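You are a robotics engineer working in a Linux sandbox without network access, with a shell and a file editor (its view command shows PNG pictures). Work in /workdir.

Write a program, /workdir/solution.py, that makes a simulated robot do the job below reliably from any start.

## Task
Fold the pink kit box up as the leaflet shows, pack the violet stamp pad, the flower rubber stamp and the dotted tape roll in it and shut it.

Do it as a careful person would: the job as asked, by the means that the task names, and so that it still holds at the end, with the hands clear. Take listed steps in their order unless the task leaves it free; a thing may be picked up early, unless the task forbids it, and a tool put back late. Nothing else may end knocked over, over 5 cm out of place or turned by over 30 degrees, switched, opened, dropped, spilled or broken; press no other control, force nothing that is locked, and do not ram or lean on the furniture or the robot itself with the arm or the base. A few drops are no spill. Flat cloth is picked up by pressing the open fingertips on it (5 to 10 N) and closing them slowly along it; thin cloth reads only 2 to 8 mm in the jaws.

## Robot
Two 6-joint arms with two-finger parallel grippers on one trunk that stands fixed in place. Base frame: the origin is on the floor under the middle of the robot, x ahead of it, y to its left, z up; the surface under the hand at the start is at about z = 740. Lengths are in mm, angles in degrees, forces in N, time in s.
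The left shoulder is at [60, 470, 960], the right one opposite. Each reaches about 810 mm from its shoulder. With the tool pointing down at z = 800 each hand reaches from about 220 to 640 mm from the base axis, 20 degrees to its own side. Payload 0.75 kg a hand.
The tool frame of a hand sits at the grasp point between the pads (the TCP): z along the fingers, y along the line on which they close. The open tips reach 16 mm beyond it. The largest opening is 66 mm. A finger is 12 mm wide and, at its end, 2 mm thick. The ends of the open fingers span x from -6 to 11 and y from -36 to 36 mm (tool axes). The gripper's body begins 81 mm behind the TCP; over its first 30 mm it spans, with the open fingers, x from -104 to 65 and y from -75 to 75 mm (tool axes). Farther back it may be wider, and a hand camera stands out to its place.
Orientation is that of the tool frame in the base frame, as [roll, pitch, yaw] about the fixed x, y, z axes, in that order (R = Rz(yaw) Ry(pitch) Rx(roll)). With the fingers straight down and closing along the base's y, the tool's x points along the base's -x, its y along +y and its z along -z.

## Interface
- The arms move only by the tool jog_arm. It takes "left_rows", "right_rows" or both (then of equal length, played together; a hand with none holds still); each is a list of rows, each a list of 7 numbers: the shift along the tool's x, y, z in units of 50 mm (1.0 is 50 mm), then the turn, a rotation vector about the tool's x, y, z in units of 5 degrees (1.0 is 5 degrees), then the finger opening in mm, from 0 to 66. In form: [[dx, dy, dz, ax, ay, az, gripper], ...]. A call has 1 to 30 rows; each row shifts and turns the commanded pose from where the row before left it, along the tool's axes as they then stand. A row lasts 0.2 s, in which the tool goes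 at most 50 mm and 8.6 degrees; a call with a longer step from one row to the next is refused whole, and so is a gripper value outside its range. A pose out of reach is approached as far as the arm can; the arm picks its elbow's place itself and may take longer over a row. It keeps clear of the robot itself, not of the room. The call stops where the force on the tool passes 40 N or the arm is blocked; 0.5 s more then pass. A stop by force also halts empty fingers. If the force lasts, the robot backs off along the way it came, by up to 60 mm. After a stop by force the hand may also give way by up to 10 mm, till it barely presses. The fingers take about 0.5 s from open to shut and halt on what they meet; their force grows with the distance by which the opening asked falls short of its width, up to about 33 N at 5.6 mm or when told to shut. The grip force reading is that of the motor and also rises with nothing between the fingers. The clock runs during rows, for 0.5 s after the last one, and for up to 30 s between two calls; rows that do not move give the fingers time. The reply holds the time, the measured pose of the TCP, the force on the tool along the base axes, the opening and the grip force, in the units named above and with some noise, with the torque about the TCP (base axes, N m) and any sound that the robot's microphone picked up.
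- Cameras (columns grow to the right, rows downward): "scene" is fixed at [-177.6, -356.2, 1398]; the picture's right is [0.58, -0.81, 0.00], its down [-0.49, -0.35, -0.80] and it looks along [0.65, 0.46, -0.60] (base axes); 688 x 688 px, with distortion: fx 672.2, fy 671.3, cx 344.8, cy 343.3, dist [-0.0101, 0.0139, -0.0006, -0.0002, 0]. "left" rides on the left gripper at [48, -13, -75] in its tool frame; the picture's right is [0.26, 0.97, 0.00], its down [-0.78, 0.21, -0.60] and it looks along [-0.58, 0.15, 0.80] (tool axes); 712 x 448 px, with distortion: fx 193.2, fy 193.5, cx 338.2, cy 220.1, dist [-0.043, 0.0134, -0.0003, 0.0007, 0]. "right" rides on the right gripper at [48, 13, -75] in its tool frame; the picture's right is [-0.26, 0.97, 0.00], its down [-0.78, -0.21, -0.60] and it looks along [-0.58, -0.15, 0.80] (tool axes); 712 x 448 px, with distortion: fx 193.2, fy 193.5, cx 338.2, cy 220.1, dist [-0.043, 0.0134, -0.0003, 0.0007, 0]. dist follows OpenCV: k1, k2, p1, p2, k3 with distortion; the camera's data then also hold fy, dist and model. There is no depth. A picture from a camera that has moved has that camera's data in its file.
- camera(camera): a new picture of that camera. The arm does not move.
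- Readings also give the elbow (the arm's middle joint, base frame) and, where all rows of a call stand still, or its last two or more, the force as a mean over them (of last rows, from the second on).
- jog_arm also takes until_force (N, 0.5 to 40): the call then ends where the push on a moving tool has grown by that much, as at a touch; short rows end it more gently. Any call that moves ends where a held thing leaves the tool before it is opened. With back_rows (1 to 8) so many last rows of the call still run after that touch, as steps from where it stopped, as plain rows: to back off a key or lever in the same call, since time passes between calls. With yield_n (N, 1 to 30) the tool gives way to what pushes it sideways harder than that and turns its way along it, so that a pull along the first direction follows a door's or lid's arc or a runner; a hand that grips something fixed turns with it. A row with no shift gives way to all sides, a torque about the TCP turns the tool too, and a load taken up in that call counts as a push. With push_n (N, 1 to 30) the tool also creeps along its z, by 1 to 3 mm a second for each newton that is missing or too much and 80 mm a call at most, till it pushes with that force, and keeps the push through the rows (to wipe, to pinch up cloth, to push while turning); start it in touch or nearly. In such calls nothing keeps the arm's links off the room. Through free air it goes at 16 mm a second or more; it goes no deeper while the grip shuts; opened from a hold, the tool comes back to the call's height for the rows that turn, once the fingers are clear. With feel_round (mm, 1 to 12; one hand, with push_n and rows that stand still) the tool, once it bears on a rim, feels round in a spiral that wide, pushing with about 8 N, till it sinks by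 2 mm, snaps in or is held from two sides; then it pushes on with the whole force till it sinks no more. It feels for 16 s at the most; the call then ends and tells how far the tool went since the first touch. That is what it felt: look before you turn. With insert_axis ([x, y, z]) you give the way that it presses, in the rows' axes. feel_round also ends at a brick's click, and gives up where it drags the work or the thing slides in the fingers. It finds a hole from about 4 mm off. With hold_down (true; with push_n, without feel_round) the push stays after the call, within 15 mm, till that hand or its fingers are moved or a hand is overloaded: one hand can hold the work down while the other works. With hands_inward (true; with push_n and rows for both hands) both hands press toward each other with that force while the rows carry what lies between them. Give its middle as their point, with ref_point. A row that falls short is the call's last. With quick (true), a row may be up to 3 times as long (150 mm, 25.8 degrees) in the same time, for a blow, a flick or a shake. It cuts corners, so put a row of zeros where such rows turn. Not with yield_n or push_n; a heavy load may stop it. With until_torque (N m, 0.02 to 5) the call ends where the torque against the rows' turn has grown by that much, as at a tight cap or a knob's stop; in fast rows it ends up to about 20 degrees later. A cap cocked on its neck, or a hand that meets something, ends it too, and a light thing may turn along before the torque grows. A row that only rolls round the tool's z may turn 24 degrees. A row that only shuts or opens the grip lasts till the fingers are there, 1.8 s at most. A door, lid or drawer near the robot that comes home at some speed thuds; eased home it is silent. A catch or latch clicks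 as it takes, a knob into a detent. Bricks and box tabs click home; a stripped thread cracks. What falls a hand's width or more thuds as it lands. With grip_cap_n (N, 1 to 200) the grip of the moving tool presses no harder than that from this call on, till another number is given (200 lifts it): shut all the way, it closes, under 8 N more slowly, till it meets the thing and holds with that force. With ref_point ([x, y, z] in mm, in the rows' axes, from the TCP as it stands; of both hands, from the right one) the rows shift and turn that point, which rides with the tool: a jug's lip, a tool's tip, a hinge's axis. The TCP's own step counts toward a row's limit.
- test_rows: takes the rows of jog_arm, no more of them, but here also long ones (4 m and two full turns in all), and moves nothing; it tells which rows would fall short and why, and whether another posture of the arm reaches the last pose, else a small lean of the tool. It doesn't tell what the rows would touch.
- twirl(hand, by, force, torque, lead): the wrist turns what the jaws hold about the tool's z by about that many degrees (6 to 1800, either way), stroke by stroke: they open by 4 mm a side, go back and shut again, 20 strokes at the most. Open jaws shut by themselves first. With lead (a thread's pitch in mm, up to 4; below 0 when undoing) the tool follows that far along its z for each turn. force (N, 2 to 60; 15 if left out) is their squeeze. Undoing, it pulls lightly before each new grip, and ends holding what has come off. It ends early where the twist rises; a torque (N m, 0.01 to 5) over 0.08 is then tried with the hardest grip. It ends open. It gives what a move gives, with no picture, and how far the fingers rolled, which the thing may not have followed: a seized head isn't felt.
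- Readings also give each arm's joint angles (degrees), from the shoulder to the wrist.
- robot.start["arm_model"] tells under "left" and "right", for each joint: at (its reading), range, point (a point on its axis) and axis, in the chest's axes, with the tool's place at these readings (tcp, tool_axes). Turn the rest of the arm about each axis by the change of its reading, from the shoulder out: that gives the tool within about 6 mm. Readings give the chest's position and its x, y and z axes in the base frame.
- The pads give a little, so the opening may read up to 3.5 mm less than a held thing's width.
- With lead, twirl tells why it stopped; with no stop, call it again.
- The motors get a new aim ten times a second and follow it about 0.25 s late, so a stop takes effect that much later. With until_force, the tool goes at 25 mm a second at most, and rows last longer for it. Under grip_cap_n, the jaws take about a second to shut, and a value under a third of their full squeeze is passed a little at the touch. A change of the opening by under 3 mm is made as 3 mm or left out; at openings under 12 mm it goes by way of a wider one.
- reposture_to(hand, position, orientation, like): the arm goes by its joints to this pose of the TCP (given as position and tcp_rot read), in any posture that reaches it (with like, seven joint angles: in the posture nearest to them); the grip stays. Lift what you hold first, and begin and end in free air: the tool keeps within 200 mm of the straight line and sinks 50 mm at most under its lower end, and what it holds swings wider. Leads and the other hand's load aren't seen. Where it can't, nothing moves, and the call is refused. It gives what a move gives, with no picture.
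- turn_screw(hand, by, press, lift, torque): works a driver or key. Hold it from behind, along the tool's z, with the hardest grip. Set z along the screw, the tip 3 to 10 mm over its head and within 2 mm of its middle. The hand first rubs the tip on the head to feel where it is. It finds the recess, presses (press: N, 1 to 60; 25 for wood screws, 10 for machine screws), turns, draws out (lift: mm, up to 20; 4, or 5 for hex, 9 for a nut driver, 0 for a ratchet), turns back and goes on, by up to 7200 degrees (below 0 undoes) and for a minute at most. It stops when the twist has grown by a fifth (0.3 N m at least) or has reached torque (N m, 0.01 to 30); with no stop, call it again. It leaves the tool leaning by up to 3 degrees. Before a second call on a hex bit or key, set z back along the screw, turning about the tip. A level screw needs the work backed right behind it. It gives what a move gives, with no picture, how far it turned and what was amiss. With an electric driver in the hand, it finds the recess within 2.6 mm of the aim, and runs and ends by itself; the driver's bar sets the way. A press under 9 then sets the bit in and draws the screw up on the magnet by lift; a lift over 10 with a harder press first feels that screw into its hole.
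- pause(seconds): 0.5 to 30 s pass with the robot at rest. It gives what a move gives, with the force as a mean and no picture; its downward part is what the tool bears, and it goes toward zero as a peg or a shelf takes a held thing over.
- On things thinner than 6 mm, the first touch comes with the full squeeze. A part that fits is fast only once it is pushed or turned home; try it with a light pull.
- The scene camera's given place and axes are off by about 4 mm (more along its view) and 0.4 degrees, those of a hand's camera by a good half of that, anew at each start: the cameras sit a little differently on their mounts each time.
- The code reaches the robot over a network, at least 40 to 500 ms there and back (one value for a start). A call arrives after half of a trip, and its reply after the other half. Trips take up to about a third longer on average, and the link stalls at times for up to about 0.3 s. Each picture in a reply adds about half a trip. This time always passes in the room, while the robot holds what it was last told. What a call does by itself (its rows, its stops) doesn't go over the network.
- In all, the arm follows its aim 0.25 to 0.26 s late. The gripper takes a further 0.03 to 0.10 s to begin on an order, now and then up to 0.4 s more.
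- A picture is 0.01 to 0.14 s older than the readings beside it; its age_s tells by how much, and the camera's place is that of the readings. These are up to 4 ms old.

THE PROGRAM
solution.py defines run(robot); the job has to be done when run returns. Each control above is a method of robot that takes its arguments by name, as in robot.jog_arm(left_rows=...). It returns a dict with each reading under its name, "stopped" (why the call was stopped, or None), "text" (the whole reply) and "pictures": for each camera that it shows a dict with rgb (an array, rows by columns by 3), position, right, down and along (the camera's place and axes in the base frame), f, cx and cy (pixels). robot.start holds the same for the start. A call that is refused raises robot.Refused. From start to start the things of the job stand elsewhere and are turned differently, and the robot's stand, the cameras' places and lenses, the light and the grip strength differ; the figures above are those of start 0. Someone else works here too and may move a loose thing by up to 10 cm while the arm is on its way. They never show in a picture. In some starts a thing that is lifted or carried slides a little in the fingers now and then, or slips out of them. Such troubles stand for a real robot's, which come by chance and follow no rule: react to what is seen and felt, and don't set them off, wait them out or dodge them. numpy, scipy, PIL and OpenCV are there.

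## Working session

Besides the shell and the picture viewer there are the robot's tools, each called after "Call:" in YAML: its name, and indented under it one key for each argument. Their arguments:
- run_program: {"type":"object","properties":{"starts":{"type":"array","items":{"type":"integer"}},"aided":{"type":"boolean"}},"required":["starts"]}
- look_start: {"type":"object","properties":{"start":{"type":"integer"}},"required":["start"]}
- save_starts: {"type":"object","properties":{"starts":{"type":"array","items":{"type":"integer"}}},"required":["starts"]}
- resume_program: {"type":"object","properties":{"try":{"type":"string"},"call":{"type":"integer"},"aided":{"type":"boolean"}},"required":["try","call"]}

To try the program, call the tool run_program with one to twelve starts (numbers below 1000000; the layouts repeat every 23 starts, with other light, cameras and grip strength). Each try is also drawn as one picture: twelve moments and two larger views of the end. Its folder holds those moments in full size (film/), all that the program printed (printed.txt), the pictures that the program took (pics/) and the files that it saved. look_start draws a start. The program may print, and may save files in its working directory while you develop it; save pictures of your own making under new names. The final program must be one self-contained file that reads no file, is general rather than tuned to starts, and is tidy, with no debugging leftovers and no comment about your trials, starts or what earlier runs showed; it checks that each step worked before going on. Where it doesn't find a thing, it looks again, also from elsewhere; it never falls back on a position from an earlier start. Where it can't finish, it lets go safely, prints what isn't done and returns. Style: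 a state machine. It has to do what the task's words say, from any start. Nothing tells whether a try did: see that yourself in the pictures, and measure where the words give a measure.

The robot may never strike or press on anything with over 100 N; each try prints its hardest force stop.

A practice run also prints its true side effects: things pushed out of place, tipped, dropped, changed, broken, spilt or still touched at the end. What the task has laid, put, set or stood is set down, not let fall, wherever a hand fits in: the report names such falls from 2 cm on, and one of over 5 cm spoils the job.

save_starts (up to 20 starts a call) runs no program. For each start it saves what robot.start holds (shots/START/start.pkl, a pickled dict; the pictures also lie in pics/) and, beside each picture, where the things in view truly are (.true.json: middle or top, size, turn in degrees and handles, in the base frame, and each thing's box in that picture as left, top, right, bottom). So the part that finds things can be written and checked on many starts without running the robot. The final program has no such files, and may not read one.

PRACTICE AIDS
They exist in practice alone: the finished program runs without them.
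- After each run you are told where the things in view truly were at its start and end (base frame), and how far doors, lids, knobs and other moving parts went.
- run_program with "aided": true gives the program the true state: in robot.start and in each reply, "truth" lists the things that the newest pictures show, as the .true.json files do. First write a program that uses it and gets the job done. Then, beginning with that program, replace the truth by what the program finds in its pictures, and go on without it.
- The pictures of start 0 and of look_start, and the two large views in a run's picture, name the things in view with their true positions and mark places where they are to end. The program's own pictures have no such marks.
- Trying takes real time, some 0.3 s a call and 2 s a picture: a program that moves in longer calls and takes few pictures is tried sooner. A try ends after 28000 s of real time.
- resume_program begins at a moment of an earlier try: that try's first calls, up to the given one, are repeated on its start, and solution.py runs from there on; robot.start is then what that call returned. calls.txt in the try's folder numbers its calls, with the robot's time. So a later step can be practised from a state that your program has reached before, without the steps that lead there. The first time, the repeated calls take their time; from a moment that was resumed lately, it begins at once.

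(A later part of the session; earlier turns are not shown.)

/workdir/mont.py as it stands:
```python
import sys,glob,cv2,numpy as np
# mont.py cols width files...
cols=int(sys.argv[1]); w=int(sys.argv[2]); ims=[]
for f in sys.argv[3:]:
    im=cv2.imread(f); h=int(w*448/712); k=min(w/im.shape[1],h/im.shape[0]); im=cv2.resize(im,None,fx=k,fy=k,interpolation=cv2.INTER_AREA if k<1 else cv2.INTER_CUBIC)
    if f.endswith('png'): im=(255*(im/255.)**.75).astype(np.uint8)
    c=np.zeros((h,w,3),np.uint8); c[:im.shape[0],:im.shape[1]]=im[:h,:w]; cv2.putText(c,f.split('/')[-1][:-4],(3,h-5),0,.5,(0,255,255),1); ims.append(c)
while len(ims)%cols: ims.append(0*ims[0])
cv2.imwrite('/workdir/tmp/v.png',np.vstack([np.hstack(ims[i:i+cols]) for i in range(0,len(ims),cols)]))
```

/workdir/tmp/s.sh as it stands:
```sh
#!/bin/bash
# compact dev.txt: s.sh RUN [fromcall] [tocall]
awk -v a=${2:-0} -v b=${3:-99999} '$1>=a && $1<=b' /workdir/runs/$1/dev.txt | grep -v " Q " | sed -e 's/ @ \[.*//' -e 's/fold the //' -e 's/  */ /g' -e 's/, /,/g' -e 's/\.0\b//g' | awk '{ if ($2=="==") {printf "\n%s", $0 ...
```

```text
truly, at the start (base frame, mm): pink kit box middle [394.0, 25.0, 741.0], turned 6.0 degrees; violet stamp pad middle [366.0, -375.0, 748.0], turned -32.0 degrees; pink kit box inside top [394.0, 27.0, 743.0], turned 6.0 degrees; flower rubber stamp middle [513.0, -232.0, 749.0], turned 23.0 degrees; dotted tape roll middle [354.0, -202.0, 749.0], turned -28.0 degrees; pink kit box left side middle [279.0, 12.0, 741.0], turned to 0.0 degrees (shut 90.0, open 0.0); pink kit box back wall middle [383.0, 121.0, 741.0], turned to -0.0 degrees (shut 90.0, open 0.0); pink kit box left back ear middle [268.0, 107.0, 741.0], turned to 0.0 degrees (shut 90.0, open 0.0); pink kit box front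 wall middle [405.0, -70.0, 741.0], turned to -0.0 degrees (shut 90.0, open 0.0); pink kit box left front ear middle [290.0, -85.0, 741.0], turned to -0.0 degrees (shut 90.0, open 0.0); pink kit box wall top middle [408.0, -98.0, 741.0], turned to -0.0 degrees (shut 90.0, open 0.0); pink kit box right side middle [510.0, 38.0, 741.0], turned to 0.0 degrees (shut 90.0, open 0.0); pink kit box lid middle [373.0, 211.0, 741.0], turned to -0.0 degrees (shut 90.0, open 0.0); pink kit box left lid wing middle [268.0, 202.0, 741.0], turned to 0.0 degrees (shut 90.0, open 0.0); pink kit box right back ear middle [499.0, 133.0, 741.0], turned to 0.0 degrees (shut 90.0, open 0.0); pink kit box inner wall middle [411.0, -125.0, 741.0], turned to -0.0 degrees (shut 90.0, open 0.0)
truly, at the end (base frame, mm): pink kit box middle [389.0, -105.0, 741.0], turned 0.0 degrees; violet stamp pad middle [388.0, -102.0, 751.0], turned -90.0 degrees; pink kit box inside top [389.0, -104.0, 743.0], turned 0.0 degrees; flower rubber stamp middle [336.0, -106.0, 752.0], turned -1.0 degrees; dotted tape roll middle [445.0, -102.0, 752.0], turned -29.0 degrees; red swatch pad middle [295.0, 530.0, 752.0], turned -90.0 degrees; spine bar middle [351.0, 530.0, 751.0], turned -90.0 degrees; purple swatch pad middle [419.0, 530.0, 752.0], turned -90.0 degrees; slatted paper rest middle [410.0, 530.0, 744.0], turned -90.0 degrees; pink kit box wall top middle [388.0, -174.0, 791.0], turned to 79.9 degrees (shut 90.0, open 0.0); pink kit box left front ear middle [326.0, -173.0, 766.0], turned to 89.6 degrees (shut 90.0, open 0.0); pink kit box front wall middle [388.0, -177.0, 766.0], turned to 89.5 degrees (shut 90.0, open 0.0); pink kit box inner wall middle [388.0, -170.0, 768.0], turned to 99.2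 degrees (shut 90.0, open 0.0); pink kit box lid flap middle [388.0, -165.0, 764.0], turned to 84.5 degrees (shut 90.0, open 0.0); orange swatch pad middle [497.0, 530.0, 752.0], turned -90.0 degrees; pink kit box left side middle [297.0, -105.0, 766.0], turned to 89.7 degrees (shut 90.0, open 0.0)
truly, parts that move: pink kit box left side turns from 90 (shut) to 0 (open) degrees: 0 at the start, 0 to 135.6 on the way, 89.7 at the end; pink kit box back wall turns from 90 (shut) to 0 (open) degrees: -0 at the start, -0.8 to 90.5 on the way, 87.6 at the end; pink kit box left back ear turns from 90 (shut) to 0 (open) degrees: 0 at the start, -2.4 to 146.4 on the way, 89.4 at the end; pink kit box front wall turns from 90 (shut) to 0 (open) degrees: -0 at the start, -0.1 to 90.6 on the way, 89.5 at the end; pink kit box left front ear turns from 90 (shut) to 0 (open) degrees: -0 at the start, -2.4 to 147 on the way, 89.6 at the end; pink kit box wall top turns from 90 (shut) to 0 (open) degrees: -0 at the start, -0.1 to 96.5 on the way, 79.9 at the end; pink kit box right side turns from 90 (shut) to 0 (open) degrees: 0 at the start, 0 to 140.7 on the way, 89.7 at the end; pink kit box lid turns from 90 (shut) to 0 (open) degrees: -0 at the start, -4.5 to 95.2 on the way, 95.2 at the end
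The box is folded, packed and shut.

start 133: the program ran to its end; ended at 1899 s after 787 calls; force stops 0; side effects: none; picture: runs/082_start133/film.png
truly, at the start (base frame, mm): pink kit box middle [484.0, 82.0, 741.0], turned -4.0 degrees; violet stamp pad middle [595.0, -175.0, 748.0], turned 33.0 degrees; pink kit box inside top [484.0, 83.0, 743.0], turned -4.0 degrees; flower rubber stamp middle [465.0, -238.0, 749.0], turned 149.0 degrees; dotted tape roll middle [504.0, -157.0, 749.0], turned 160.0 degrees; pink kit box left side middle [368.0, 90.0, 741.0], turned to 0.0 degrees (shut 90.0, open 0.0); pink kit box left back ear middle [375.0, 185.0, 741.0], turned to 0.0 degrees (shut 90.0, open 0.0); pink kit box left front ear middle [361.0, -7.0, 741.0], turned to -0.0 degrees (shut 90.0, open 0.0); pink kit box left lid wing middle [392.0, 279.0, 741.0], turned to 0.0 degrees (shut 90.0, open 0.0); pink kit box back wall middle [491.0, 178.0, 741.0], turned to -0.0 degrees (shut 90.0, open 0.0); pink kit box front wall middle [477.0, -14.0, 741.0], turned to -0.0 degrees (shut 90.0, open 0.0); pink kit box lid middle [497.0, 269.0, 741.0], turned to -0.0 degrees (shut 90.0, open 0.0); pink kit box wall top middle [475.0, -42.0, 741.0], turned to -0.0 degrees (shut 90.0, open 0.0); pink kit box inner wall middle [473.0, -69.0, 741.0], turned to -0.0 degrees (shut 90.0, open 0.0); pink kit box right side middle [600.0, 73.0, 741.0], turned to 0.0 degrees (shut 90.0, open 0.0); pink kit box right back ear middle [606.0, 169.0, 741.0], turned to 0.0 degrees (shut 90.0, open 0.0)
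truly, at the end (base frame, mm): pink kit box middle [397.0, -101.0, 741.0], turned -1.0 degrees; pink kit box inside top [398.0, -99.0, 743.0], turned -1.0 degrees; flower rubber stamp middle [348.0, -100.0, 752.0], turned 89.0 degrees; pink kit box wall top middle [396.0, -169.0, 791.0], turned to 80.7 degrees (shut 90.0, open 0.0); pink kit box left front ear middle [334.0, -168.0, 766.0], turned to 89.6 degrees (shut 90.0, open 0.0); poster letter h middle [265.0, -629.0, 752.0], turned -90.0 degrees; spacing quad middle [343.0, -629.0, 749.0], turned -90.0 degrees; pink kit box front wall middle [396.0, -172.0, 766.0], turned to 89.5 degrees (shut 90.0, open 0.0); pink kit box inner wall middle [396.0, -165.0, 767.0], turned to 98.3 degrees (shut 90.0, open 0.0); red swatch pad middle [395.0, 630.0, 752.0], turned -90.0 degrees; pink kit box lid flap middle [396.0, -161.0, 764.0], turned to 84.7 degrees (shut 90.0, open 0.0); spine bar middle [451.0, 630.0, 751.0], turned -90.0 degrees; pink kit box left side middle [306.0, -99.0, 766.0], turned to 90.0 degrees (shut 90.0, open 0.0); pink kit box left lid wing middle [310.0, -94.0, 769.0], turned to 88.9 degrees (shut 90.0, open 0.0); pink kit box lid middle [398.0, -94.0, 787.0], turned to 95.0 degrees (shut 90.0, open 0.0); purple swatch pad middle [519.0, 630.0, 752.0], turned -90.0 degrees
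truly, parts that move: pink kit box left side turns from 90 (shut) to 0 (open) degrees: 0 at the start, 0 to 133.1 on the way, 90 at the end; pink kit box left back ear turns from 90 (shut) to 0 (open) degrees: 0 at the start, -0.5 to 146.2 on the way, 89.4 at the end; pink kit box left front ear turns from 90 (shut) to 0 (open) degrees: -0 at the start, -0.8 to 146.6 on the way, 89.6 at the end; pink kit box left lid wing turns from 90 (shut) to 0 (open) degrees: 0 at the start, 0 to 149.2 on the way, 88.9 at the end; pink kit box back wall turns from 90 (shut) to 0 (open) degrees: -0 at the start, -0.7 to 90.5 on the way, 87.6 at the end; pink kit box front wall turns from 90 (shut) to 0 (open) degrees: -0 at the start, -0.1 to 90.5 on the way, 89.5 at the end; pink kit box lid turns from 90 (shut) to 0 (open) degrees: -0 at the start, -3.8 to 95.2 on the way, 95 at the end; pink kit box wall top turns from 90 (shut) to 0 (open) degrees: -0 at the start, -0 to 98.5 on the way, 80.7 at the end
The box is folded, packed and shut.

start 134: the program ran to its end; ended at 1841 s after 768 calls; force stops 0; side effects: none; picture: runs/082_start134/film.png
truly, at the start (base frame, mm): pink kit box middle [478.0, -14.0, 741.0], turned -12.0 degrees; violet stamp pad middle [521.0, -291.0, 748.0], turned -50.0 degrees; pink kit box inside top [479.0, -13.0, 743.0], turned -12.0 degrees; flower rubber stamp middle [330.0, -351.0, 749.0], turned 14.0 degrees; dotted tape roll middle [325.0, -252.0, 749.0], turned -59.0 degrees; pink kit box left side middle [365.0, 9.0, 741.0], turned to 0.0 degrees (shut 90.0, open 0.0); pink kit box left front ear middle [345.0, -87.0, 741.0], turned to -0.0 degrees (shut 90.0, open 0.0); pink kit box left back ear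 middle [384.0, 102.0, 741.0], turned to 0.0 degrees (shut 90.0, open 0.0); pink kit box inner wall middle [448.0, -163.0, 741.0], turned to -0.0 degrees (shut 90.0, open 0.0); pink kit box wall top middle [454.0, -136.0, 741.0], turned to -0.0 degrees (shut 90.0, open 0.0); pink kit box front wall middle [459.0, -109.0, 741.0], turned to -0.0 degrees (shut 90.0, open 0.0); pink kit box back wall middle [498.0, 80.0, 741.0], turned to -0.0 degrees (shut 90.0, open 0.0); pink kit box left lid wing middle [413.0, 193.0, 741.0], turned to 0.0 degrees (shut 90.0, open 0.0); pink kit box right front ear middle [573.0, -133.0, 741.0], turned to -0.0 degrees (shut 90.0, open 0.0); pink kit box lid middle [516.0, 169.0, 741.0], turned to -0.0 degrees (shut 90.0, open 0.0); pink kit box right side middle [592.0, -38.0, 741.0], turned to 0.0 degrees (shut 90.0, open 0.0)
truly, at the end (base frame, mm): pink kit box middle [393.0, -94.0, 741.0], turned -1.0 degrees; violet stamp pad middle [394.0, -93.0, 751.0], turned -92.0 degrees; pink kit box inside top [393.0, -92.0, 743.0], turned -1.0 degrees; flower rubber stamp middle [341.0, -93.0, 752.0], turned -1.0 degrees; dotted tape roll middle [449.0, -94.0, 752.0], turned -60.0 degrees; red swatch pad middle [295.0, 530.0, 752.0], turned -90.0 degrees; spine bar middle [351.0, 530.0, 751.0], turned -90.0 degrees; purple swatch pad middle [419.0, 530.0, 752.0], turned -90.0 degrees; slatted paper rest middle [410.0, 530.0, 744.0], turned -90.0 degrees; pink kit box wall top middle [391.0, -162.0, 791.0], turned to 79.9 degrees (shut 90.0, open 0.0); pink kit box left front ear middle [329.0, -161.0, 766.0], turned to 89.6 degrees (shut 90.0, open 0.0); pink kit box front wall middle [391.0, -166.0, 766.0], turned to 89.5 degrees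 (shut 90.0, open 0.0); pink kit box inner wall middle [391.0, -159.0, 768.0], turned to 99.1 degrees (shut 90.0, open 0.0); orange swatch pad middle [497.0, 530.0, 752.0], turned -90.0 degrees; pink kit box lid flap middle [391.0, -154.0, 764.0], turned to 84.5 degrees (shut 90.0, open 0.0); pink kit box left side middle [301.0, -92.0, 766.0], turned to 90.1 degrees (shut 90.0, open 0.0)
truly, parts that move: pink kit box left side turns from 90 (shut) to 0 (open) degrees: 0 at the start, 0 to 136.2 on the way, 90.1 at the end; pink kit box left front ear turns from 90 (shut) to 0 (open) degrees: -0 at the start, -3.5 to 146.5 on the way, 89.6 at the end; pink kit box left back ear turns from 90 (shut) to 0 (open) degrees: 0 at the start, -3.5 to 146.5 on the way, 89.4 at the end; pink kit box inner wall turns from 90 (shut) to 0 (open) degrees: -0 at the start, -0 to 108.4 on the way, 99.1 at the end; pink kit box wall top turns from 90 (shut) to 0 (open) degrees: -0 at the start, -0.1 to 97.2 on the way, 79.9 at the end; pink kit box front wall turns from 90 (shut) to 0 (open) degrees: -0 at the start, -0.2 to 90.6 on the way, 89.5 at the end; pink kit box back wall turns from 90 (shut) to 0 (open) degrees: -0 at the start, -0.8 to 90.5 on the way, 87.6 at the end; pink kit box left lid wing turns from 90 (shut) to 0 (open) degrees: 0 at the start, -0.3 to 148.5 on the way, 88.6 at the end
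The box is folded, packed and shut.

start 135: the program ran to its end; ended at 2133 s after 799 calls; force stops 0; side effects: none; picture: runs/082_start135/film.png
truly, at the start (base frame, mm): pink kit box middle [359.0, 28.0, 741.0], turned -5.0 degrees; violet stamp pad middle [281.0, -230.0, 748.0], turned -71.0 degrees; pink kit box inside top [359.0, 29.0, 743.0], turned -5.0 degrees; flower rubber stamp middle [435.0, -236.0, 749.0], turned 83.0 degrees; dotted tape roll middle [391.0, -381.0, 749.0], turned 99.0 degrees; pink kit box left front ear middle [234.0, -59.0, 741.0], turned to -0.0 degrees (shut 90.0, open 0.0); pink kit box front wall middle [350.0, -68.0, 741.0], turned to -0.0 degrees (shut 90.0, open 0.0); pink kit box left side middle [243.0, 38.0, 741.0], turned to 0.0 degrees (shut 90.0, open 0.0); pink kit box wall top middle [347.0, -96.0, 741.0], turned to -0.0 degrees (shut 90.0, open 0.0); pink kit box inner wall middle [345.0, -123.0, 741.0], turned to -0.0 degrees (shut 90.0, open 0.0); pink kit box left back ear middle [253.0, 134.0, 741.0], turned to 0.0 degrees (shut 90.0, open 0.0); pink kit box back wall middle [368.0, 123.0, 741.0], turned to -0.0 degrees (shut 90.0, open 0.0); pink kit box right front ear middle [465.0, -80.0, 741.0], turned to -0.0 degrees (shut 90.0, open 0.0); pink kit box right side middle [475.0, 17.0, 741.0], turned to 0.0 degrees (shut 90.0, open 0.0); pink kit box right back ear middle [483.0, 112.0, 741.0], turned to 0.0 degrees (shut 90.0, open 0.0); pink kit box left lid wing middle [272.0, 227.0, 741.0], turned to 0.0 degrees (shut 90.0, open 0.0)
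truly, at the end (base frame, mm): pink kit box middle [386.0, -111.0, 741.0], turned -2.0 degrees; violet stamp pad middle [385.0, -106.0, 751.0], turned -92.0 degrees; pink kit box inside top [386.0, -109.0, 743.0], turned -2.0 degrees; flower rubber stamp middle [333.0, -108.0, 752.0], turned -3.0 degrees; dotted tape roll middle [443.0, -111.0, 752.0], turned 98.0 degrees; red swatch pad middle [295.0, 530.0, 752.0], turned -90.0 degrees; spine bar middle [351.0, 530.0, 751.0], turned -90.0 degrees; purple swatch pad middle [419.0, 530.0, 752.0], turned -90.0 degrees; pink kit box wall top middle [384.0, -179.0, 791.0], turned to 80.7 degrees (shut 90.0, open 0.0); slatted paper rest middle [410.0, 530.0, 744.0], turned -90.0 degrees; pink kit box left front ear middle [321.0, -177.0, 766.0], turned to 89.6 degrees (shut 90.0, open 0.0); pink kit box front wall middle [384.0, -182.0, 766.0], turned to 89.5 degrees (shut 90.0, open 0.0); pink kit box inner wall middle [384.0, -175.0, 767.0], turned to 98.3 degrees (shut 90.0, open 0.0); pink kit box lid flap middle [384.0, -171.0, 764.0], turned to 84.5 degrees (shut 90.0, open 0.0); orange swatch pad middle [497.0, 530.0, 752.0], turned -90.0 degrees; pink kit box left side middle [295.0, -107.0, 766.0], turned to 89.7 degrees (shut 90.0, open 0.0)
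truly, parts that move: pink kit box left front ear turns from 90 (shut) to 0 (open) degrees: -0 at the start, -2.2 to 146.8 on the way, 89.6 at the end; pink kit box front wall turns from 90 (shut) to 0 (open) degrees: -0 at the start, -0.1 to 90.8 on the way, 89.5 at the end; pink kit box left side turns from 90 (shut) to 0 (open) degrees: 0 at the start, 0 to 135.3 on the way, 89.7 at the end; pink kit box wall top turns from 90 (shut) to 0 (open) degrees: -0 at the start, -0.1 to 97.9 on the way, 80.7 at the end; pink kit box inner wall turns from 90 (shut) to 0 (open) degrees: -0 at the start, -0 to 107.9 on the way, 98.3 at the end; pink kit box left back ear turns from 90 (shut) to 0 (open) degrees: 0 at the start, -2.1 to 146.8 on the way, 89.4 at the end; pink kit box back wall turns from 90 (shut) to 0 (open) degrees: -0 at the start, -0.7 to 90.5 on the way, 87.6 at the end; pink kit box right front ear turns from 90 (shut) to 0 (open) degrees: -0 at the start, -14.5 to 128.8 on the way, 89.6 at the end
place the blank: the rubber stamp is not in the fingers
The box is folded, packed and shut.
```

```bash
cd /workdir && sed -n '/^ROLL/,/^def twist_lid_part/p' src/4_fold.py | head -190; grep -n "^def \|^[A-Z_]* =" src/4_fold.py | cut -c1-100
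```

```text
ROLL = np.array([
    (0, 0, 12, 0, 39.3, 42, 0, 1, -4),
    (5, 17, 27, 9, 34.5, 42, 0, 1.6, -2),
    (3, 38, 25, 8, 34.5, 39, 0, 2, 0),
    (7, 82, 20, 5, 6.5, 26, 0, 3, 0),       # close to the crease, so that it is the wall top that gives
    (3, 90, 27, 5, 8.5, 23, 0, 4, 2),
    (6, 90, 55, 11, 17.5, 20, 0, 6, 4),
    (3, 90, 64, 13, 21, 19, 0, 6, 3),
    (4, 72, 40, 10, 19, 22, 0, 2, 0),       # easing off lets the ears spring back
    (4, 78, 40, 10, 22, 22, 36, 2, 0),
    (3, 89, 50, 12, 22, 20, 37, 5, 1),
    (4, 89, 68, 12, 22, 18, 37, 7, 1),
    (11, 89, 90, 13, 22, 15, 34, 7, 0),
    (5, 89, 90, 15, 34.5, 15, 44, 4, -1),
    (7, 90, 90, 42, 34.5, 10, 35, 5, -1)])
LOCKED = {'front wall': 89.5, 'wall top': 82, 'inner wall': 97, 'left side': 89, 'right side': 89,
          'left front ear': 89.5, 'right front ear': 89.5}
SHUT = {'back wall': 87.5, 'lid': 95, 'flap': 85}


def roll_path(F, keys, side=-1):
    """The inner finger raises the front wall and curls the wall top and the inner wall over the ears,
    and the outer one backs the front wall."""
    path, rows = [], np.cumsum(keys[:, 0])
    for row in np.arange(rows[-1] + 1):
        front, top, inner, reach, lean, opening, *push = [np.interp(row, rows, column) for column in keys.T[1:]]
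        total = front + top + inner
        u, t = radial(total)
        p = WALL * radial(front)[0] + 6.6 * radial(front + top)[0] + 47.5 * u - HALF * t
        p -= (47.5 - reach) * radial(max(total, 114 - lean))[0]
        tip = PAD - [0, side * (opening / 2 + np.interp(total, [165, 190], [2.5, 0])), 0]
        push = (push[0] * t + push[1] * u) * [total < 195, 1, 1]
        path.append((at(across(F, lean, 0, side), app(F, p), tip), opening, F[:3, :3] @ push))
    return path


def reroll(front, top, inner):
    """The roll for a front that has sprung open again and stands at these angles."""
    rows = [(0, front - 4, top - 6, inner - 8, 34.5, 25, 52, 0, 0), (4, front, top, inner, 34.5, 25, 46, 1, 0),
            (5, 70, 44, max(inner - 6, 10), 34.5, 22, 46, 2, 0), (7, 89, 55, max(inner - 6, 12), 34.5, 19, 46, 3, 0)]
    for count, least, lean, push in (16, 15, 15, 4), (7, 42, 10, 5):
        bend = np.clip(inner - 6, least, 55)
        rows.append((count, 90, 90, bend, 34.5, lean, np.interp(bend, (15, 42, 55), (44, 35, 31)), push, -1))
    return np.array(rows)


def roll_front(rig, hand, keys):
    """Rolls the front over the ears. Where the inner wall catches on a side wall, it is eased off so that the
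    free side wall springs back, the held one is leant a little, and it is brought down again."""
    other, path = OTHER[hand], roll_path(rig.tracker.crease('front wall'), keys)
    clasp(rig, other, path[::6])
    out = pose(p=rig.tracker.crease('front wall')[:3, 0] * 12)
    travel(rig, hand, up(out @ path[0][0], 30), path[0][1])
    rig.see(hand)
    F, path = rig.tracker.crease('left side'), roll_path(rig.tracker.crease('front wall'), keys)
    rig.go(hand, out @ path[0][0], step=8, free=True)
    rig.tracker.expect_all({'front wall': 50, 'wall top': 43, 'inner wall': 50}, 5)
    eased = len(path) - 30
    row = len(path) - 7 if keys is ROLL else eased
    rig.follow(hand, path[:row], grip_cap_n=18)
    for lean in 2, -2, 2, -3, 0:
        while rig.miss(hand)[2] < 9 and row < len(path):
            rig.follow(hand, path[row:row + 7])
            row += 7
        if rig.miss(hand)[2] < 9:
            return
        rig.follow(hand, path[row - 2:eased:-2])
        rig.go(other, F @ pose(Ry(rad(lean))) @ inv(F) @ rig.aim(other), push=DOWN * 18)
        row = eased + 2
    raise Trouble('the inner wall is blocked')


def lock_front(rig, hand, side=-1):
    """Pinches the inner wall against the front wall, frees the side wall, and strokes the inner wall down with
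    a light grip so that its tabs find their slots."""
    other, F = OTHER[hand], rig.tracker.crease('front wall')
    R = across(F, 0, 0, side)

    def pinch(opening, height, grip, force=0):
        return at(R, app(F, [HALF, 0, height]), PAD + [0, side * opening / 2, 0]), grip, DOWN * force
    rig.follow(hand, [pinch(w, z, w) for w, z in ((34, 19), (33, 15), (31, 12), (28, 8), (25, 7))])
    for _ in range(7):              # the tabs scrape over the floor, a little farther at each squeeze
        opening = rig.opening(hand)
        rig.follow(hand, [pinch(opening + (10 - opening) * t, 7 + 6 * t, 0)
                          for t in np.clip(np.arange(-2, 13) / 10, 0, 1)], grip_cap_n=FULL_GRIP)
        rig.follow(hand, [pinch(10, z, 0, f) for z, f in ((12, 0), (11, 0), (10, 2), (9, 4), (9, 6), (9, 8), (9, 8))])
        if not 10.5 < rig.opening(hand) < 28:
            break
    if not 6 < rig.opening(hand) < 12:
        raise Trouble('the inner wall is not down')
    rig.go(other, rig.aim(other))
    rig.jaws(other, 30, rows=2)
    rig.go(other, up(rig.aim(other), 55))
    rig.follow(hand, [pinch(10, 9, 0, f) for f in (8, 8, 11, 14, 17, 20, 22, 22, 22)], grip_cap_n=10)
    rig.go(hand, rig.now(hand))
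    rig.jaws(hand, 66, rows=5)      # wide, or a front that springs open would hang in the fingers
    rig.go(hand, pinch(10, 9, 66)[0], pinch(10, 85, 66)[0])
    park(rig, other)


def click_tabs(rig, hand):
    """Presses on the wall top till the tabs click."""
    for along in 0, 45, -45:
        if rig.clicks < 2:
            F = rig.tracker.crease('front wall')
            contact = across(F, 0, 0, -1), app(F, [-3.5, along, WALL + 3]), PAD
            travel(rig, hand, up(at(*contact), 12), 0)
            touch(rig, hand, *contact, 20)
            unhold(rig, hand)


def on_lid(F, back, lid):
    """The row for a fingertip that bears on the outside of the lid, near its far edge, at these angles."""
    u, t = radial(back + lid)
    lean = np.interp(back + lid, [10, 45, 120, 180], [38, 50, 40, 35])
    overlap = np.interp(back + lid, [5, 15, 50, 110], [10, 22, 22, 28])
    R = F[:3, :3] @ Ry(rad(lean)) @ fingers_down([0, 1])
    p = WALL * radial(back)[0] + LID * u - HALF * t - overlap * radial(max(back + lid, 108 - lean))[0]
    corner = max((-6, 11), key=lambda x: x * (F[:3, :3] @ t) @ R[:, 0])
    return at(R, app(F, p), [corner, 0, TIP]), 20, F[:3, :3] @ t * np.interp(back + lid, [20, 90, 180], [.5, 1.5, 2])


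def get_behind_lid(rig, hand):
    """Brings the fingertip near the outside of the lid, and gives the angles at which back wall and lid stand."""
    F, first = rig.tracker.crease('back wall'), (rig.angle('back wall'), rig.angle('lid'))
    start = pose(p=F[:3, 0] * 30 if sum(first) < 110 else -DOWN * 15) @ on_lid(F, *first)[0]
    travel(rig, hand, up(start, 30), 20)
    rig.go(hand, start, free=True)
    return first


def push_lid(rig, hand, *stops):
    """Takes back wall and lid through the pairs of angles, a few degrees at a time; gives up if the lid is blocked."""
    F, stops = rig.tracker.crease('back wall'), np.array(stops, float)
    lengths = np.r_[0, np.cumsum(np.abs(np.diff(stops, axis=0)).sum(1))]
    path = [on_lid(F, np.interp(s, lengths, stops[:, 0]), np.interp(s, lengths, stops[:, 1]))
            for s in np.linspace(0, lengths[-1], int(lengths[-1] / 4) + 2)]
    for first in range(0, len(path), 5):
        rig.follow(hand, path[first:first + 5])
        if rig.miss(hand)[2] > 7:
            raise Trouble('the lid is blocked')


def steady(rig, hand):
    """Presses on the wall top with the hand leant outward, out of the lid's way."""
    def contact(height=0):
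        F = rig.tracker.crease('front wall')
        R = across(F, 34, 0, -1)
        return R, app(F, [-6, 0, WALL + HALF + height]), PAD
    travel(rig, hand, at(*contact(20)), 0)
    rig.see(hand, 3)
    rig.go(hand, at(*contact(8)), free=True)
    rig.settle(hand)
    rig.holder = hand
    if abs(touch(rig, hand, *contact(), 10)) > 6:
        raise Trouble('the fingertips missed the wall top')


def tuck(rig, hand):
    """The fingertips bend the flap inward and go down with it while the other hand lowers it into the box."""
    other, F = OTHER[hand], rig.tracker.crease('back wall')
    R = across(rig.tracker.crease('front wall'), 45, 0, -1)

    def finger(out, height):
        return at(R, app(F, [-out, 0, WALL + height]), PAD)
    rig.go(hand, rig.aim(hand))
    rig.go(hand, finger(148, 14), finger(161, 42), step=8)
    push_lid(rig, other, (90, 51), (90, 64))
    rig.go(hand, finger(140, 36), finger(124, 29), step=4)
    tracks = {hand: [], other: []}
    for lid in np.arange(65, 78):
        T, grip, push = on_lid(F, 90, lid)
        out, height = np.interp(lid, (64, 70.5, 77), (124, 126, 131)), np.interp(lid, (64, 70.5, 77), (29, 15, 10))
        tracks[other].append((rig.joints(other, T), grip, push))
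        tracks[hand].append((rig.joints(hand, finger(out, height)), 0, ZERO))
    rig.play(tracks)
    rig.go(hand, finger(142, 16), finger(175, 45), step=8)


def press_lid(rig, hand):
    """Holds the lid down till its creases have taken their set, and lifts off slowly."""
    rig.go(hand, rig.aim(hand), push=DOWN * 8)
    rig.wait(30)
    rig.wait(20)
    rig.go(hand, rig.aim(hand))
    rig.go(hand, up(rig.aim(hand), 40), step=2)
    park(rig, hand)


3:def across(F, lean, tilt, side):
8:def has_card(rig, hand):
13:PRY_WAYS = (0, 0, 9), (0, 6, 9), (3, -6, 10), (0, 0, 10), (3, 6, 11), (5, -6, 9)
16:def pry(rig, hand, attempt, name, inset, along, side, top=24):
55:FLOOR_SPOTS = [('base', x, y) for y in (0, -20) for x in (0, 30, -30)]      # where the finished 
58:def withdraw(rig, hand):
65:def far_edge(rig, name):
72:def sweep(rig, hand, name, along, lean, tilt, side, top, spots):
116:def twist_ear(rig, hand, name, side, top, spots):
144:def twist_lid_part(rig, hand, name, grips, top):
175:def clasp(rig, hand, path):
197:ROLL = np.array([
212:LOCKED = {'front wall': 89.5, 'wall top': 82, 'inner wall': 97, 'left side': 89, 'right side': 8
214:SHUT = {'back wall': 87.5, 'lid': 95, 'flap': 85}
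217:def roll_path(F, keys, side=-1):
233:def reroll(front, top, inner):
243:def roll_front(rig, hand, keys):
269:def lock_front(rig, hand, side=-1):
297:def click_tabs(rig, hand):
308:def on_lid(F, back, lid):
319:def get_behind_lid(rig, hand):
328:def push_lid(rig, hand, *stops):
340:def steady(rig, hand):
355:def tuck(rig, hand):
376:def press_lid(rig, hand):
```

View /workdir/runs/082_start127/film.png

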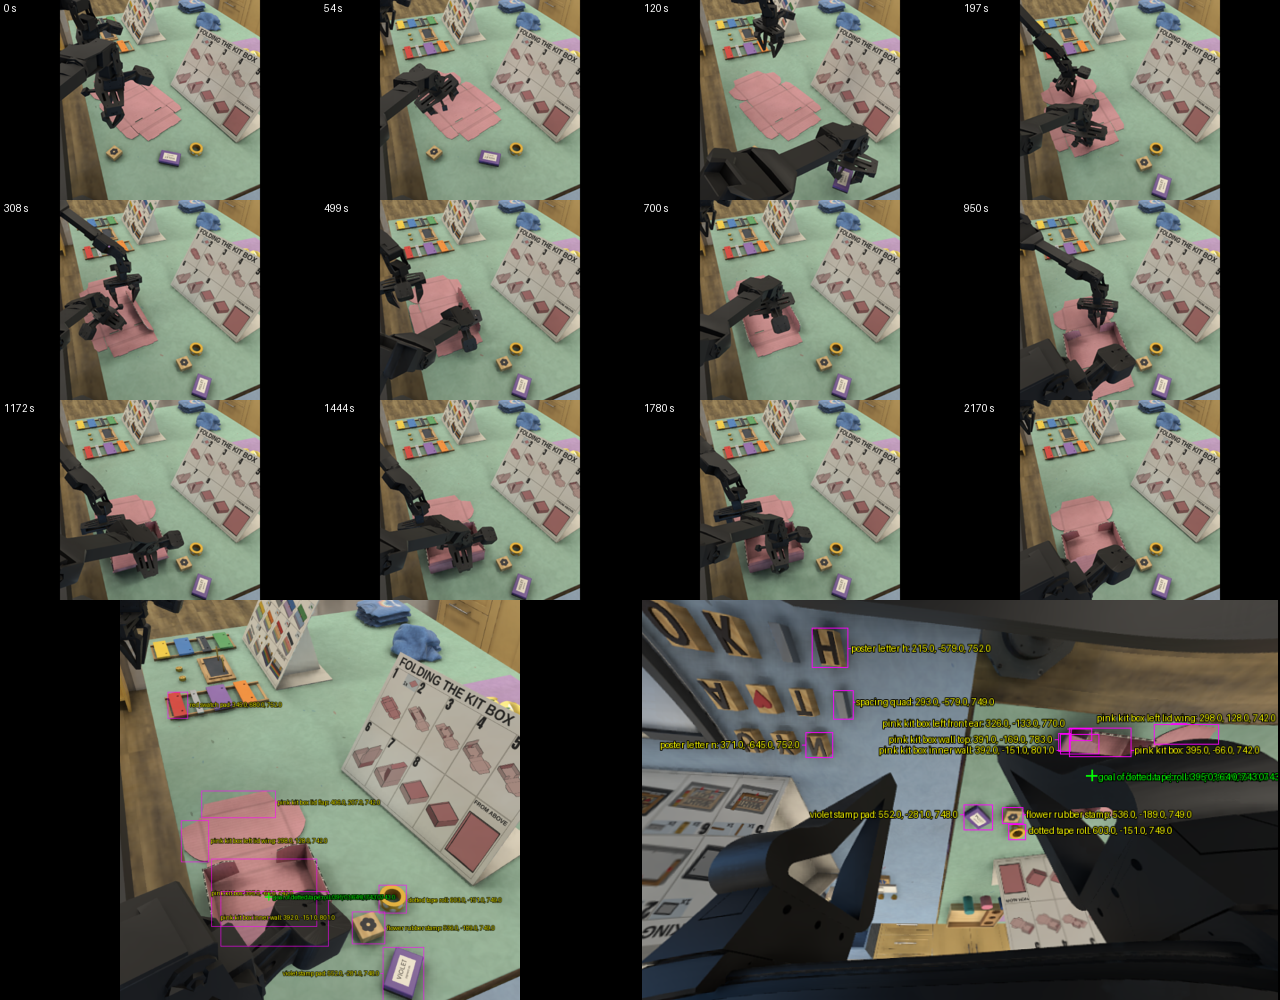

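```bash
cd /workdir && sed -n '/^def clasp/,/^ROLL/p' src/4_fold.py; for s in 127 130; do echo; echo == $s; awk '$4=="camera"{printf "%s(%d) ",$1,$2}' runs/082_start$s/calls.txt | cut -c1-1500; echo; ls runs/082_start$s/pics | grep png | tr '\n' ' ' | sed 's/_right.png/r/g;s/_left.png/l/g' | cut -c1-900; done
```

```text
def clasp(rig, hand, path):
    """Holds the left side wall upright between the pads and presses the box on the table by it."""
    def grasp(y, tilt, side, out=0, height=0):
        F = rig.tracker.crease('left side')
        way = F[:3, 1] @ rig.tracker.box()[:3, 1]
        return at(across(F, 0, tilt * way, side), app(F, [out, y * way, 12 + height]), PAD)
    avoid = swept(rig, OTHER[hand], path)
    option = choose(product((20, 30), (-40, -30, -20, 20, 30, 40), (1, -1)),
                    lambda *o: rate(rig, hand, [(grasp(*o), 3, None), (grasp(*o, 0, 60), 30, None)], avoid),
                    lambda y, tilt, side: y / 200, 'hold the side wall')
    travel(rig, hand, grasp(*option, 5, 55), 34)
    rig.see(hand)
    rig.go(hand, grasp(*option, 5), step=10, free=True)
    rig.go(hand, grasp(*option, 1), grasp(*option), grasp(*option), grip=0, grip_cap_n=FULL_GRIP)
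    if not has_card(rig, hand):
        raise Trouble('the fingers missed the side wall')
    rig.holder = hand
    rig.go(hand, rig.aim(hand), push=DOWN * 18)


# The roll of the front: rows since the line before; angles of the front wall, wall top and inner wall; how far
# along the inner wall the fingertip is; the hand's lean and opening; the push across and along the inner wall.
ROLL = np.array([

== 127
4(13) 6(17) 8(21) 10(25) 12(28) 14(31) 16(34) 18(37) 21(47) 23(50) 25(54) 27(58) 29(61) 31(65) 34(74) 36(80) 39(89) 41(95) 43(99) 46(106) 59(132) 62(140) 75(167) 78(173) 86(184) 102(214) 104(219) 106(221) 109(225) 127(260) 129(262) 139(289) 165(383) 167(385) 169(388) 171(391) 173(399) 176(404) 184(416) 199(442) 202(448) 218(482) 220(485) 230(505) 250(585) 252(589) 254(592) 264(617) 279(686) 281(688) 291(713) 306(779) 309(791) 311(797) 314(803) 322(815) 335(842) 344(861) 359(929) 361(932) 372(959) 387(1027) 389(1031) 391(1035) 394(1039) 411(1074) 413(1077) 416(1085) 422(1096) 441(1145) 443(1148) 446(1158) 452(1167) 487(1248) 489(1251) 492(1260) 498(1269) 530(1339) 532(1342) 535(1351) 541(1360) 563(1413) 565(1416) 568(1425) 574(1434) 596(1481) 598(1484) 601(1493) 607(1502) 642(1577) 644(1581) 647(1589) 653(1598) 681(1652) 683(1655) 686(1665) 692(1673) 714(1721) 716(1724) 719(1734) 725(1742) 749(1792) 751(1795) 754(1804) 760(1813) 793(1888) 795(1892) 798(1901) 804(1910) 827(1958) 829(1961) 832(1970) 839(1980) 853(2005) 856(2011) 862(2022) 884(2068) 886(2071) 889(2081) 895(2090) 

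000l 000r 000_scene.png 005l 008l 011l 013l 016l 018l 021l 023l 028r 030r 033r 035r 038r 040r 044r 047r 051l 054r 056r 060r 076r 080r 096r 099l 108r 127l 129l 132l 135l 156l 158l 169l 200l 202l 204l 206l 209r 212l 220r 236l 240l 257l 259l 270l 292l 294l 297l 307l 324l 326l 337l 353l 356r 359r 362l 370r 384l 393r 409r 411r 423r 439r 441r 443r 446r 464r 466r 469l 475r 495r 497r 500l 506r 543r 545r 548l 554r 587r 589r 592l 598r 621r 623r 626l 632r 655r 657r 660l 666r 702r 704r 707l 713r 742r 744r 747l 753r 776r 778r 781l 787r 812r 814r 817l 823r 857r 859r 862l 868r 891r 893r 896l 904r 918l 921l 927r 949r 951r 955l 961r 

== 130
4(13) 6(16) 8(20) 10(23) 12(25) 14(28) 17(36) 19(42) 22(51) 24(54) 26(57) 28(61) 30(63) 32(67) 35(75) 37(81) 40(90) 42(94) 44(98) 47(102) 60(134) 63(138) 76(160) 79(164) 92(187) 95(193) 103(203) 118(228) 120(232) 122(234) 125(238) 143(269) 145(271) 154(296) 176(378) 178(381) 180(384) 182(387) 184(392) 187(397) 196(408) 212(433) 215(439) 233(472) 235(475) 245(497) 265(575) 267(578) 269(581) 271(586) 274(591) 282(601) 297(625) 307(642) 322(708) 324(710) 336(733) 351(797) 354(808) 356(814) 359(820) 367(830) 383(857) 386(861) 394(872) 409(894) 420(914) 435(980) 437(982) 448(1000) 463(1065) 465(1069) 467(1072) 470(1076) 488(1110) 490(1112) 493(1120) 499(1129) 513(1168) 515(1171) 518(1180) 524(1188) 546(1231) 548(1234) 551(1243) 557(1251) 579(1294) 581(1297) 584(1306) 590(1313) 612(1356) 614(1359) 617(1368) 623(1375) 645(1419) 647(1421) 650(1430) 656(1438) 682(1497) 684(1500) 687(1508) 693(1516) 715(1559) 717(1561) 720(1570) 726(1578) 748(1622) 750(1624) 753(1633) 759(1641) 781(1684) 783(1687) 786(1696) 792(1704) 814(1752) 816(1755) 819(1764) 825(1772) 852(1832) 854(1834) 857(1843) 863(1851) 885(1895) 887(1897) 890(1906) 896(1914) 922(1971) 924(1974) 927(1983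) 933(1990) 955(2033) 957(2036) 960(2044) 966(2052) 988(2095) 990(2098) 993(2107) 999(2115) 1021(2158) 1023(2161) 1026(2170) 1032(2178) 1055(2222) 1057(2225) 1060(2234) 1066(2242) 1089(2287) 1091(2290) 1094(2299) 1100(2307) 1123(2352) 1125(2355) 1128(2363) 1134(2371) 1156(2415) 1158(2418) 1161(2427) 1167(2435) 1190(2479) 1192(2

000l 000r 000_scene.png 005l 008l 010l 013l 015l 017l 021l 024l 028r 030r 033r 035r 038r 040r 044r 047r 051l 053r 056r 059r 076r 080r 095r 099r 1020r 1022r 1025l 1031r 1053r 1056r 1059l 1065r 1087r 1089r 1092l 1098r 1122r 1124r 1127l 1133r 114r 1156r 1158r 1161l 1167r 118l 1191r 1193r 1196l 1202r 1224r 1226r 1229l 1235r 1259r 1261r 1264l 126r 1270r 1293r 1295r 1298l 1304r 1329r 1331r 1334l 1340r 1362r 1364r 1367l 1373r 1397r 1399r 1402l 1408r 1430r 1432r 1435l 1441r 144l 1465r 1467r 146l 1470l 1476r 148l 1502r 1504r 1507l 1513r 151l 1536r 1538r 1542l 1548r 1570r 1572r 1575l 1583r 1598l 1601l 1607r 1630r 1633r 1636l 1642r 1664r 1666r 1669l 1677r 1693l 1696l 1702r 1725r 1727r 172l 1731l 1737r 174l 1760r 1762r 1765l 1771r 1793r 1795r 1798l 1804r 1827r 1829r 1832l 1838r 184l 1860r 1862r 1865l 1871r 210l 212l 214l 216l 218r 222l 231r 248l 252l 271l 273l 284l 306l 308l 311l 313r 316l 324r 340l
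```

```bash
cd /workdir && sed -n 420,446p runs/082_start127/calls.txt | awk '{printf "%s %s %s; ",$1,$2,$4}'; echo; sed -n 497,516p runs/082_start130/calls.txt | awk '{printf "%s %s %s; ",$1,$2,$4}'; ls runs/082_start130/pics | grep "^5[0-9][0-9]_.*png" | tr '\n' ' '; P=runs/082_start127/pics; python3 mont.py 2 712 $P/464_right.png $P/466_right.png $P/475_right.png $P/495_right.png $P/497_right.png $P/506_right.png
```

```text
420 1094.1 jog_arm; 421 1095.7 jog_arm; 422 1096.0 camera; 423 1098.1 jog_arm; 424 1104.9 jog_arm; 425 1111.5 jog_arm; 426 1113.7 jog_arm; 427 1115.8 jog_arm; 428 1119.7 jog_arm; 429 1121.9 jog_arm; 430 1123.1 jog_arm; 431 1124.5 jog_arm; 432 1126.3 jog_arm; 433 1128.9 jog_arm; 434 1130.0 jog_arm; 435 1132.7 jog_arm; 436 1135.0 jog_arm; 437 1136.5 jog_arm; 438 1141.9 jog_arm; 439 1143.1 jog_arm; 440 1145.1 jog_arm; 441 1145.4 camera; 442 1148.3 jog_arm; 443 1148.6 camera; 444 1156.7 jog_arm; 445 1158.0 jog_arm; 446 1158.3 camera; 
497 1128.1 jog_arm; 498 1129.7 jog_arm; 499 1129.8 camera; 500 1131.8 jog_arm; 501 1138.5 jog_arm; 502 1144.4 jog_arm; 503 1145.2 jog_arm; 504 1146.8 jog_arm; 505 1147.8 jog_arm; 506 1152.5 jog_arm; 507 1153.4 jog_arm; 508 1154.8 jog_arm; 509 1156.4 jog_arm; 510 1157.8 jog_arm; 511 1163.1 jog_arm; 512 1168.3 jog_arm; 513 1168.4 camera; 514 1171.1 jog_arm; 515 1171.2 camera; 516 1178.8 jog_arm; 516_right.png 518_right.png 520_right.png 523_right.png 541_right.png 543_right.png 546_left.png 553_right.png 567_right.png 569_right.png 572_left.png 579_right.png 
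```

View /workdir/tmp/v.png

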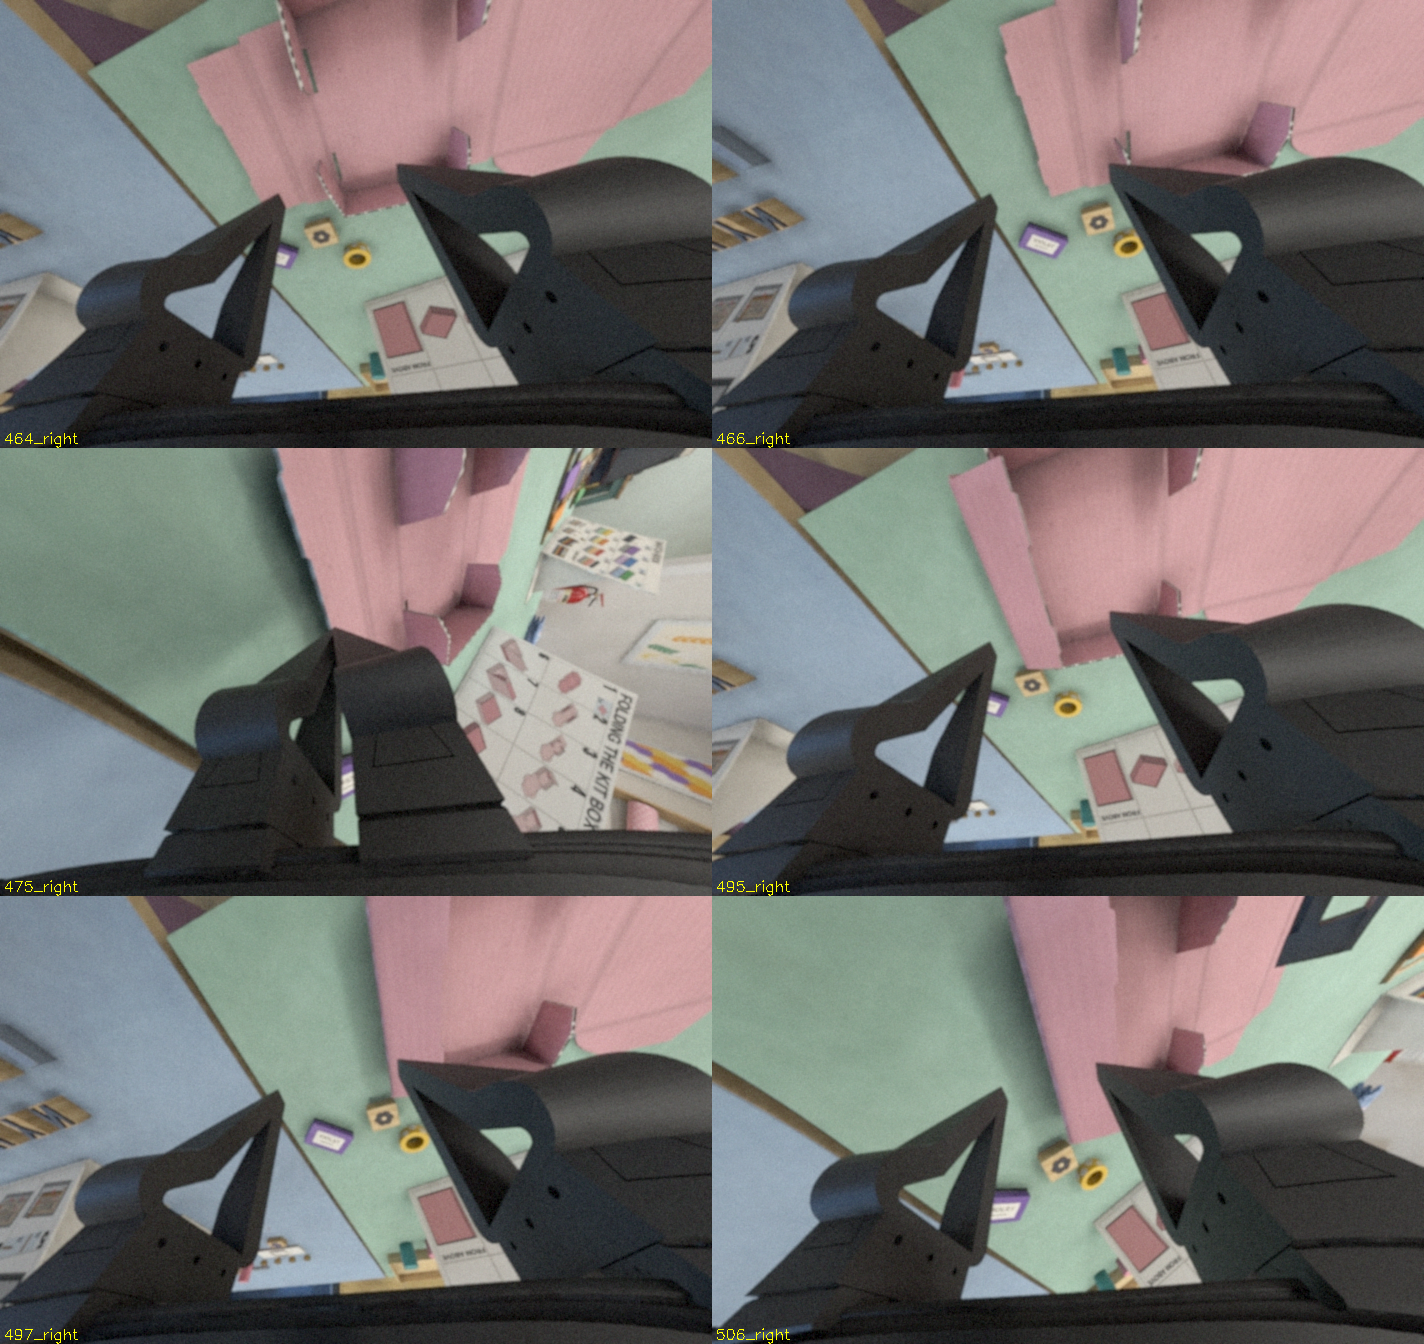

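```bash
cd /workdir && for d in runs/0[5-8]*; do s=${d##*start}; l=$((s%23)); if [ -f $d/dev.txt ] && grep -q "== fold the front" $d/dev.txt && grep -q "== survey" $d/dev.txt; then n=$(awk '/== fold the front/{f=1} /== (raise|fold the left wing|pack|fold the flap)/{if(f)exit} f' $d/dev.txt | grep -c "insp"); t=$(grep -c "TROUBLE fold the front" $d/dev.txt); echo -n "$(basename $d | sed 's/_start/:/')(L$l) i$n t$t; "; fi; done; echo; W=1800 tmp/s.sh 076_start58 300 640
```

```text
053:0(L0) i3 t0; 053:1(L1) i3 t0; 053:2(L2) i3 t0; 053:3(L3) i7 t5; 053:6(L6) i7 t5; 053:7(L7) i5 t0; 055:10(L10) i3 t0; 055:11(L11) i4 t3; 055:12(L12) i3 t0; 055:14(L14) i3 t0; 055:15(L15) i4 t3; 055:16(L16) i3 t0; 055:27(L4) i3 t0; 055:28(L5) i3 t0; 055:8(L8) i3 t0; 055:9(L9) i3 t1; 059:10(L10) i3 t0; 059:12(L12) i3 t0; 059:13(L13) i3 t0; 059:14(L14) i3 t0; 059:17(L17) i3 t0; 059:18(L18) i5 t2; 059:19(L19) i3 t0; 059:20(L20) i3 t0; 059:21(L21) i3 t0; 059:22(L22) i3 t0; 059:8(L8) i3 t0; 059:9(L9) i3 t0; 060:43(L20) i3 t0; 060:46(L0) i3 t0; 060:48(L2) i3 t0; 060:49(L3) i3 t0; 060:50(L4) i3 t0; 060:51(L5) i3 t0; 060:52(L6) i3 t0; 060:53(L7) i3 t0; 060:57(L11) i3 t0; 060:59(L13) i3 t0; 060:61(L15) i7 t5; 064:47(L1) i4 t0; 064:62(L16) i4 t0; 064:63(L17) i4 t0; 064:64(L18) i5 t0; 064:65(L19) i5 t0; 064:66(L20) i4 t0; 064:67(L21) i4 t0; 064:68(L22) i8 t5; 064:69(L0) i4 t0; 064:70(L1) i5 t0; 064:71(L2) i4 t0; 064:72(L3) i4 t0; 065:1004(L15) i4 t0; 065:1007(L18) i4 t0; 065:1011(L22) i4 t0; 065:61(L15) i4 t0; 065:68(L22) i4 t0; 065:73(L4) i4 t0; 065:74(L5) i4 t0; 065:76(L7) i4 t0; 065:78(L9) i4 t0; 065:84(L15) i4 t0; 065:87(L18) i4 t0; 065:91(L22) i4 t0; 067:108(L16) i4 t0; 076:40(L17) i4 t0; 076:41(L18) i4 t0; 076:42(L19) i5 t0; 076:44(L21) i4 t0; 076:45(L22) i4 t0; 076:54(L8) i4 t0; 076:55(L9) i4 t0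; 076:56(L10) i4 t0; 076:58(L12) i66 t3; 076:60(L14) i4 t0; 080:116(L1) i4 t0; 
 | [413,106,0] lbe 90/87.8 ls 82/80.9
309 == right front ear 726 | [409,104,0] rfe 1/-0.3 rs 85/84.4 | [399,-59,-3] (400,-64,-3) | [396,-60,-3] rfe 74/76.7 rs 88/84.7
364 == left front ear 866 | [396,-60,-3] lfe -2/-1.2 ls 82/80.6 |377 fit right 0.68 | [396,-60,-3] lfe 86/87.6 ls 84/81.1
392 == front 958 | [397,-61,-3] wt -2/-0 |414 pry | [398,-54,-3] wt 12/10.4 |439 heard: click,click |449 fit right 0.66 |449 fit right 0.26 | [405,-28,-3] fw 80/89.5 iw 50/98.6 |452 fit left 0.5 |458 fit right 0.69 | [391,-70,0] (391,-72,-1) |475 fit left 0.56 |481 fit right 0.66 |505 fit right 0.42 | [394,-58,-1] fw 84/89.5 iw 49/98.3 | [394,-64,-1] (394,-61,-2) | [395,-64,-1] fw 88/89.5 iw 97/96.6 | [395,-64,-1] (394,-61,-2) | [396,-65,-2] fw 88/89.5 iw 97/96.6 | [397,-65,-2] (394,-61,-2) | [397,-66,-2] fw 89/89.5 iw 97/96.6 | [398,-66,-2] (394,-61,-2)
```

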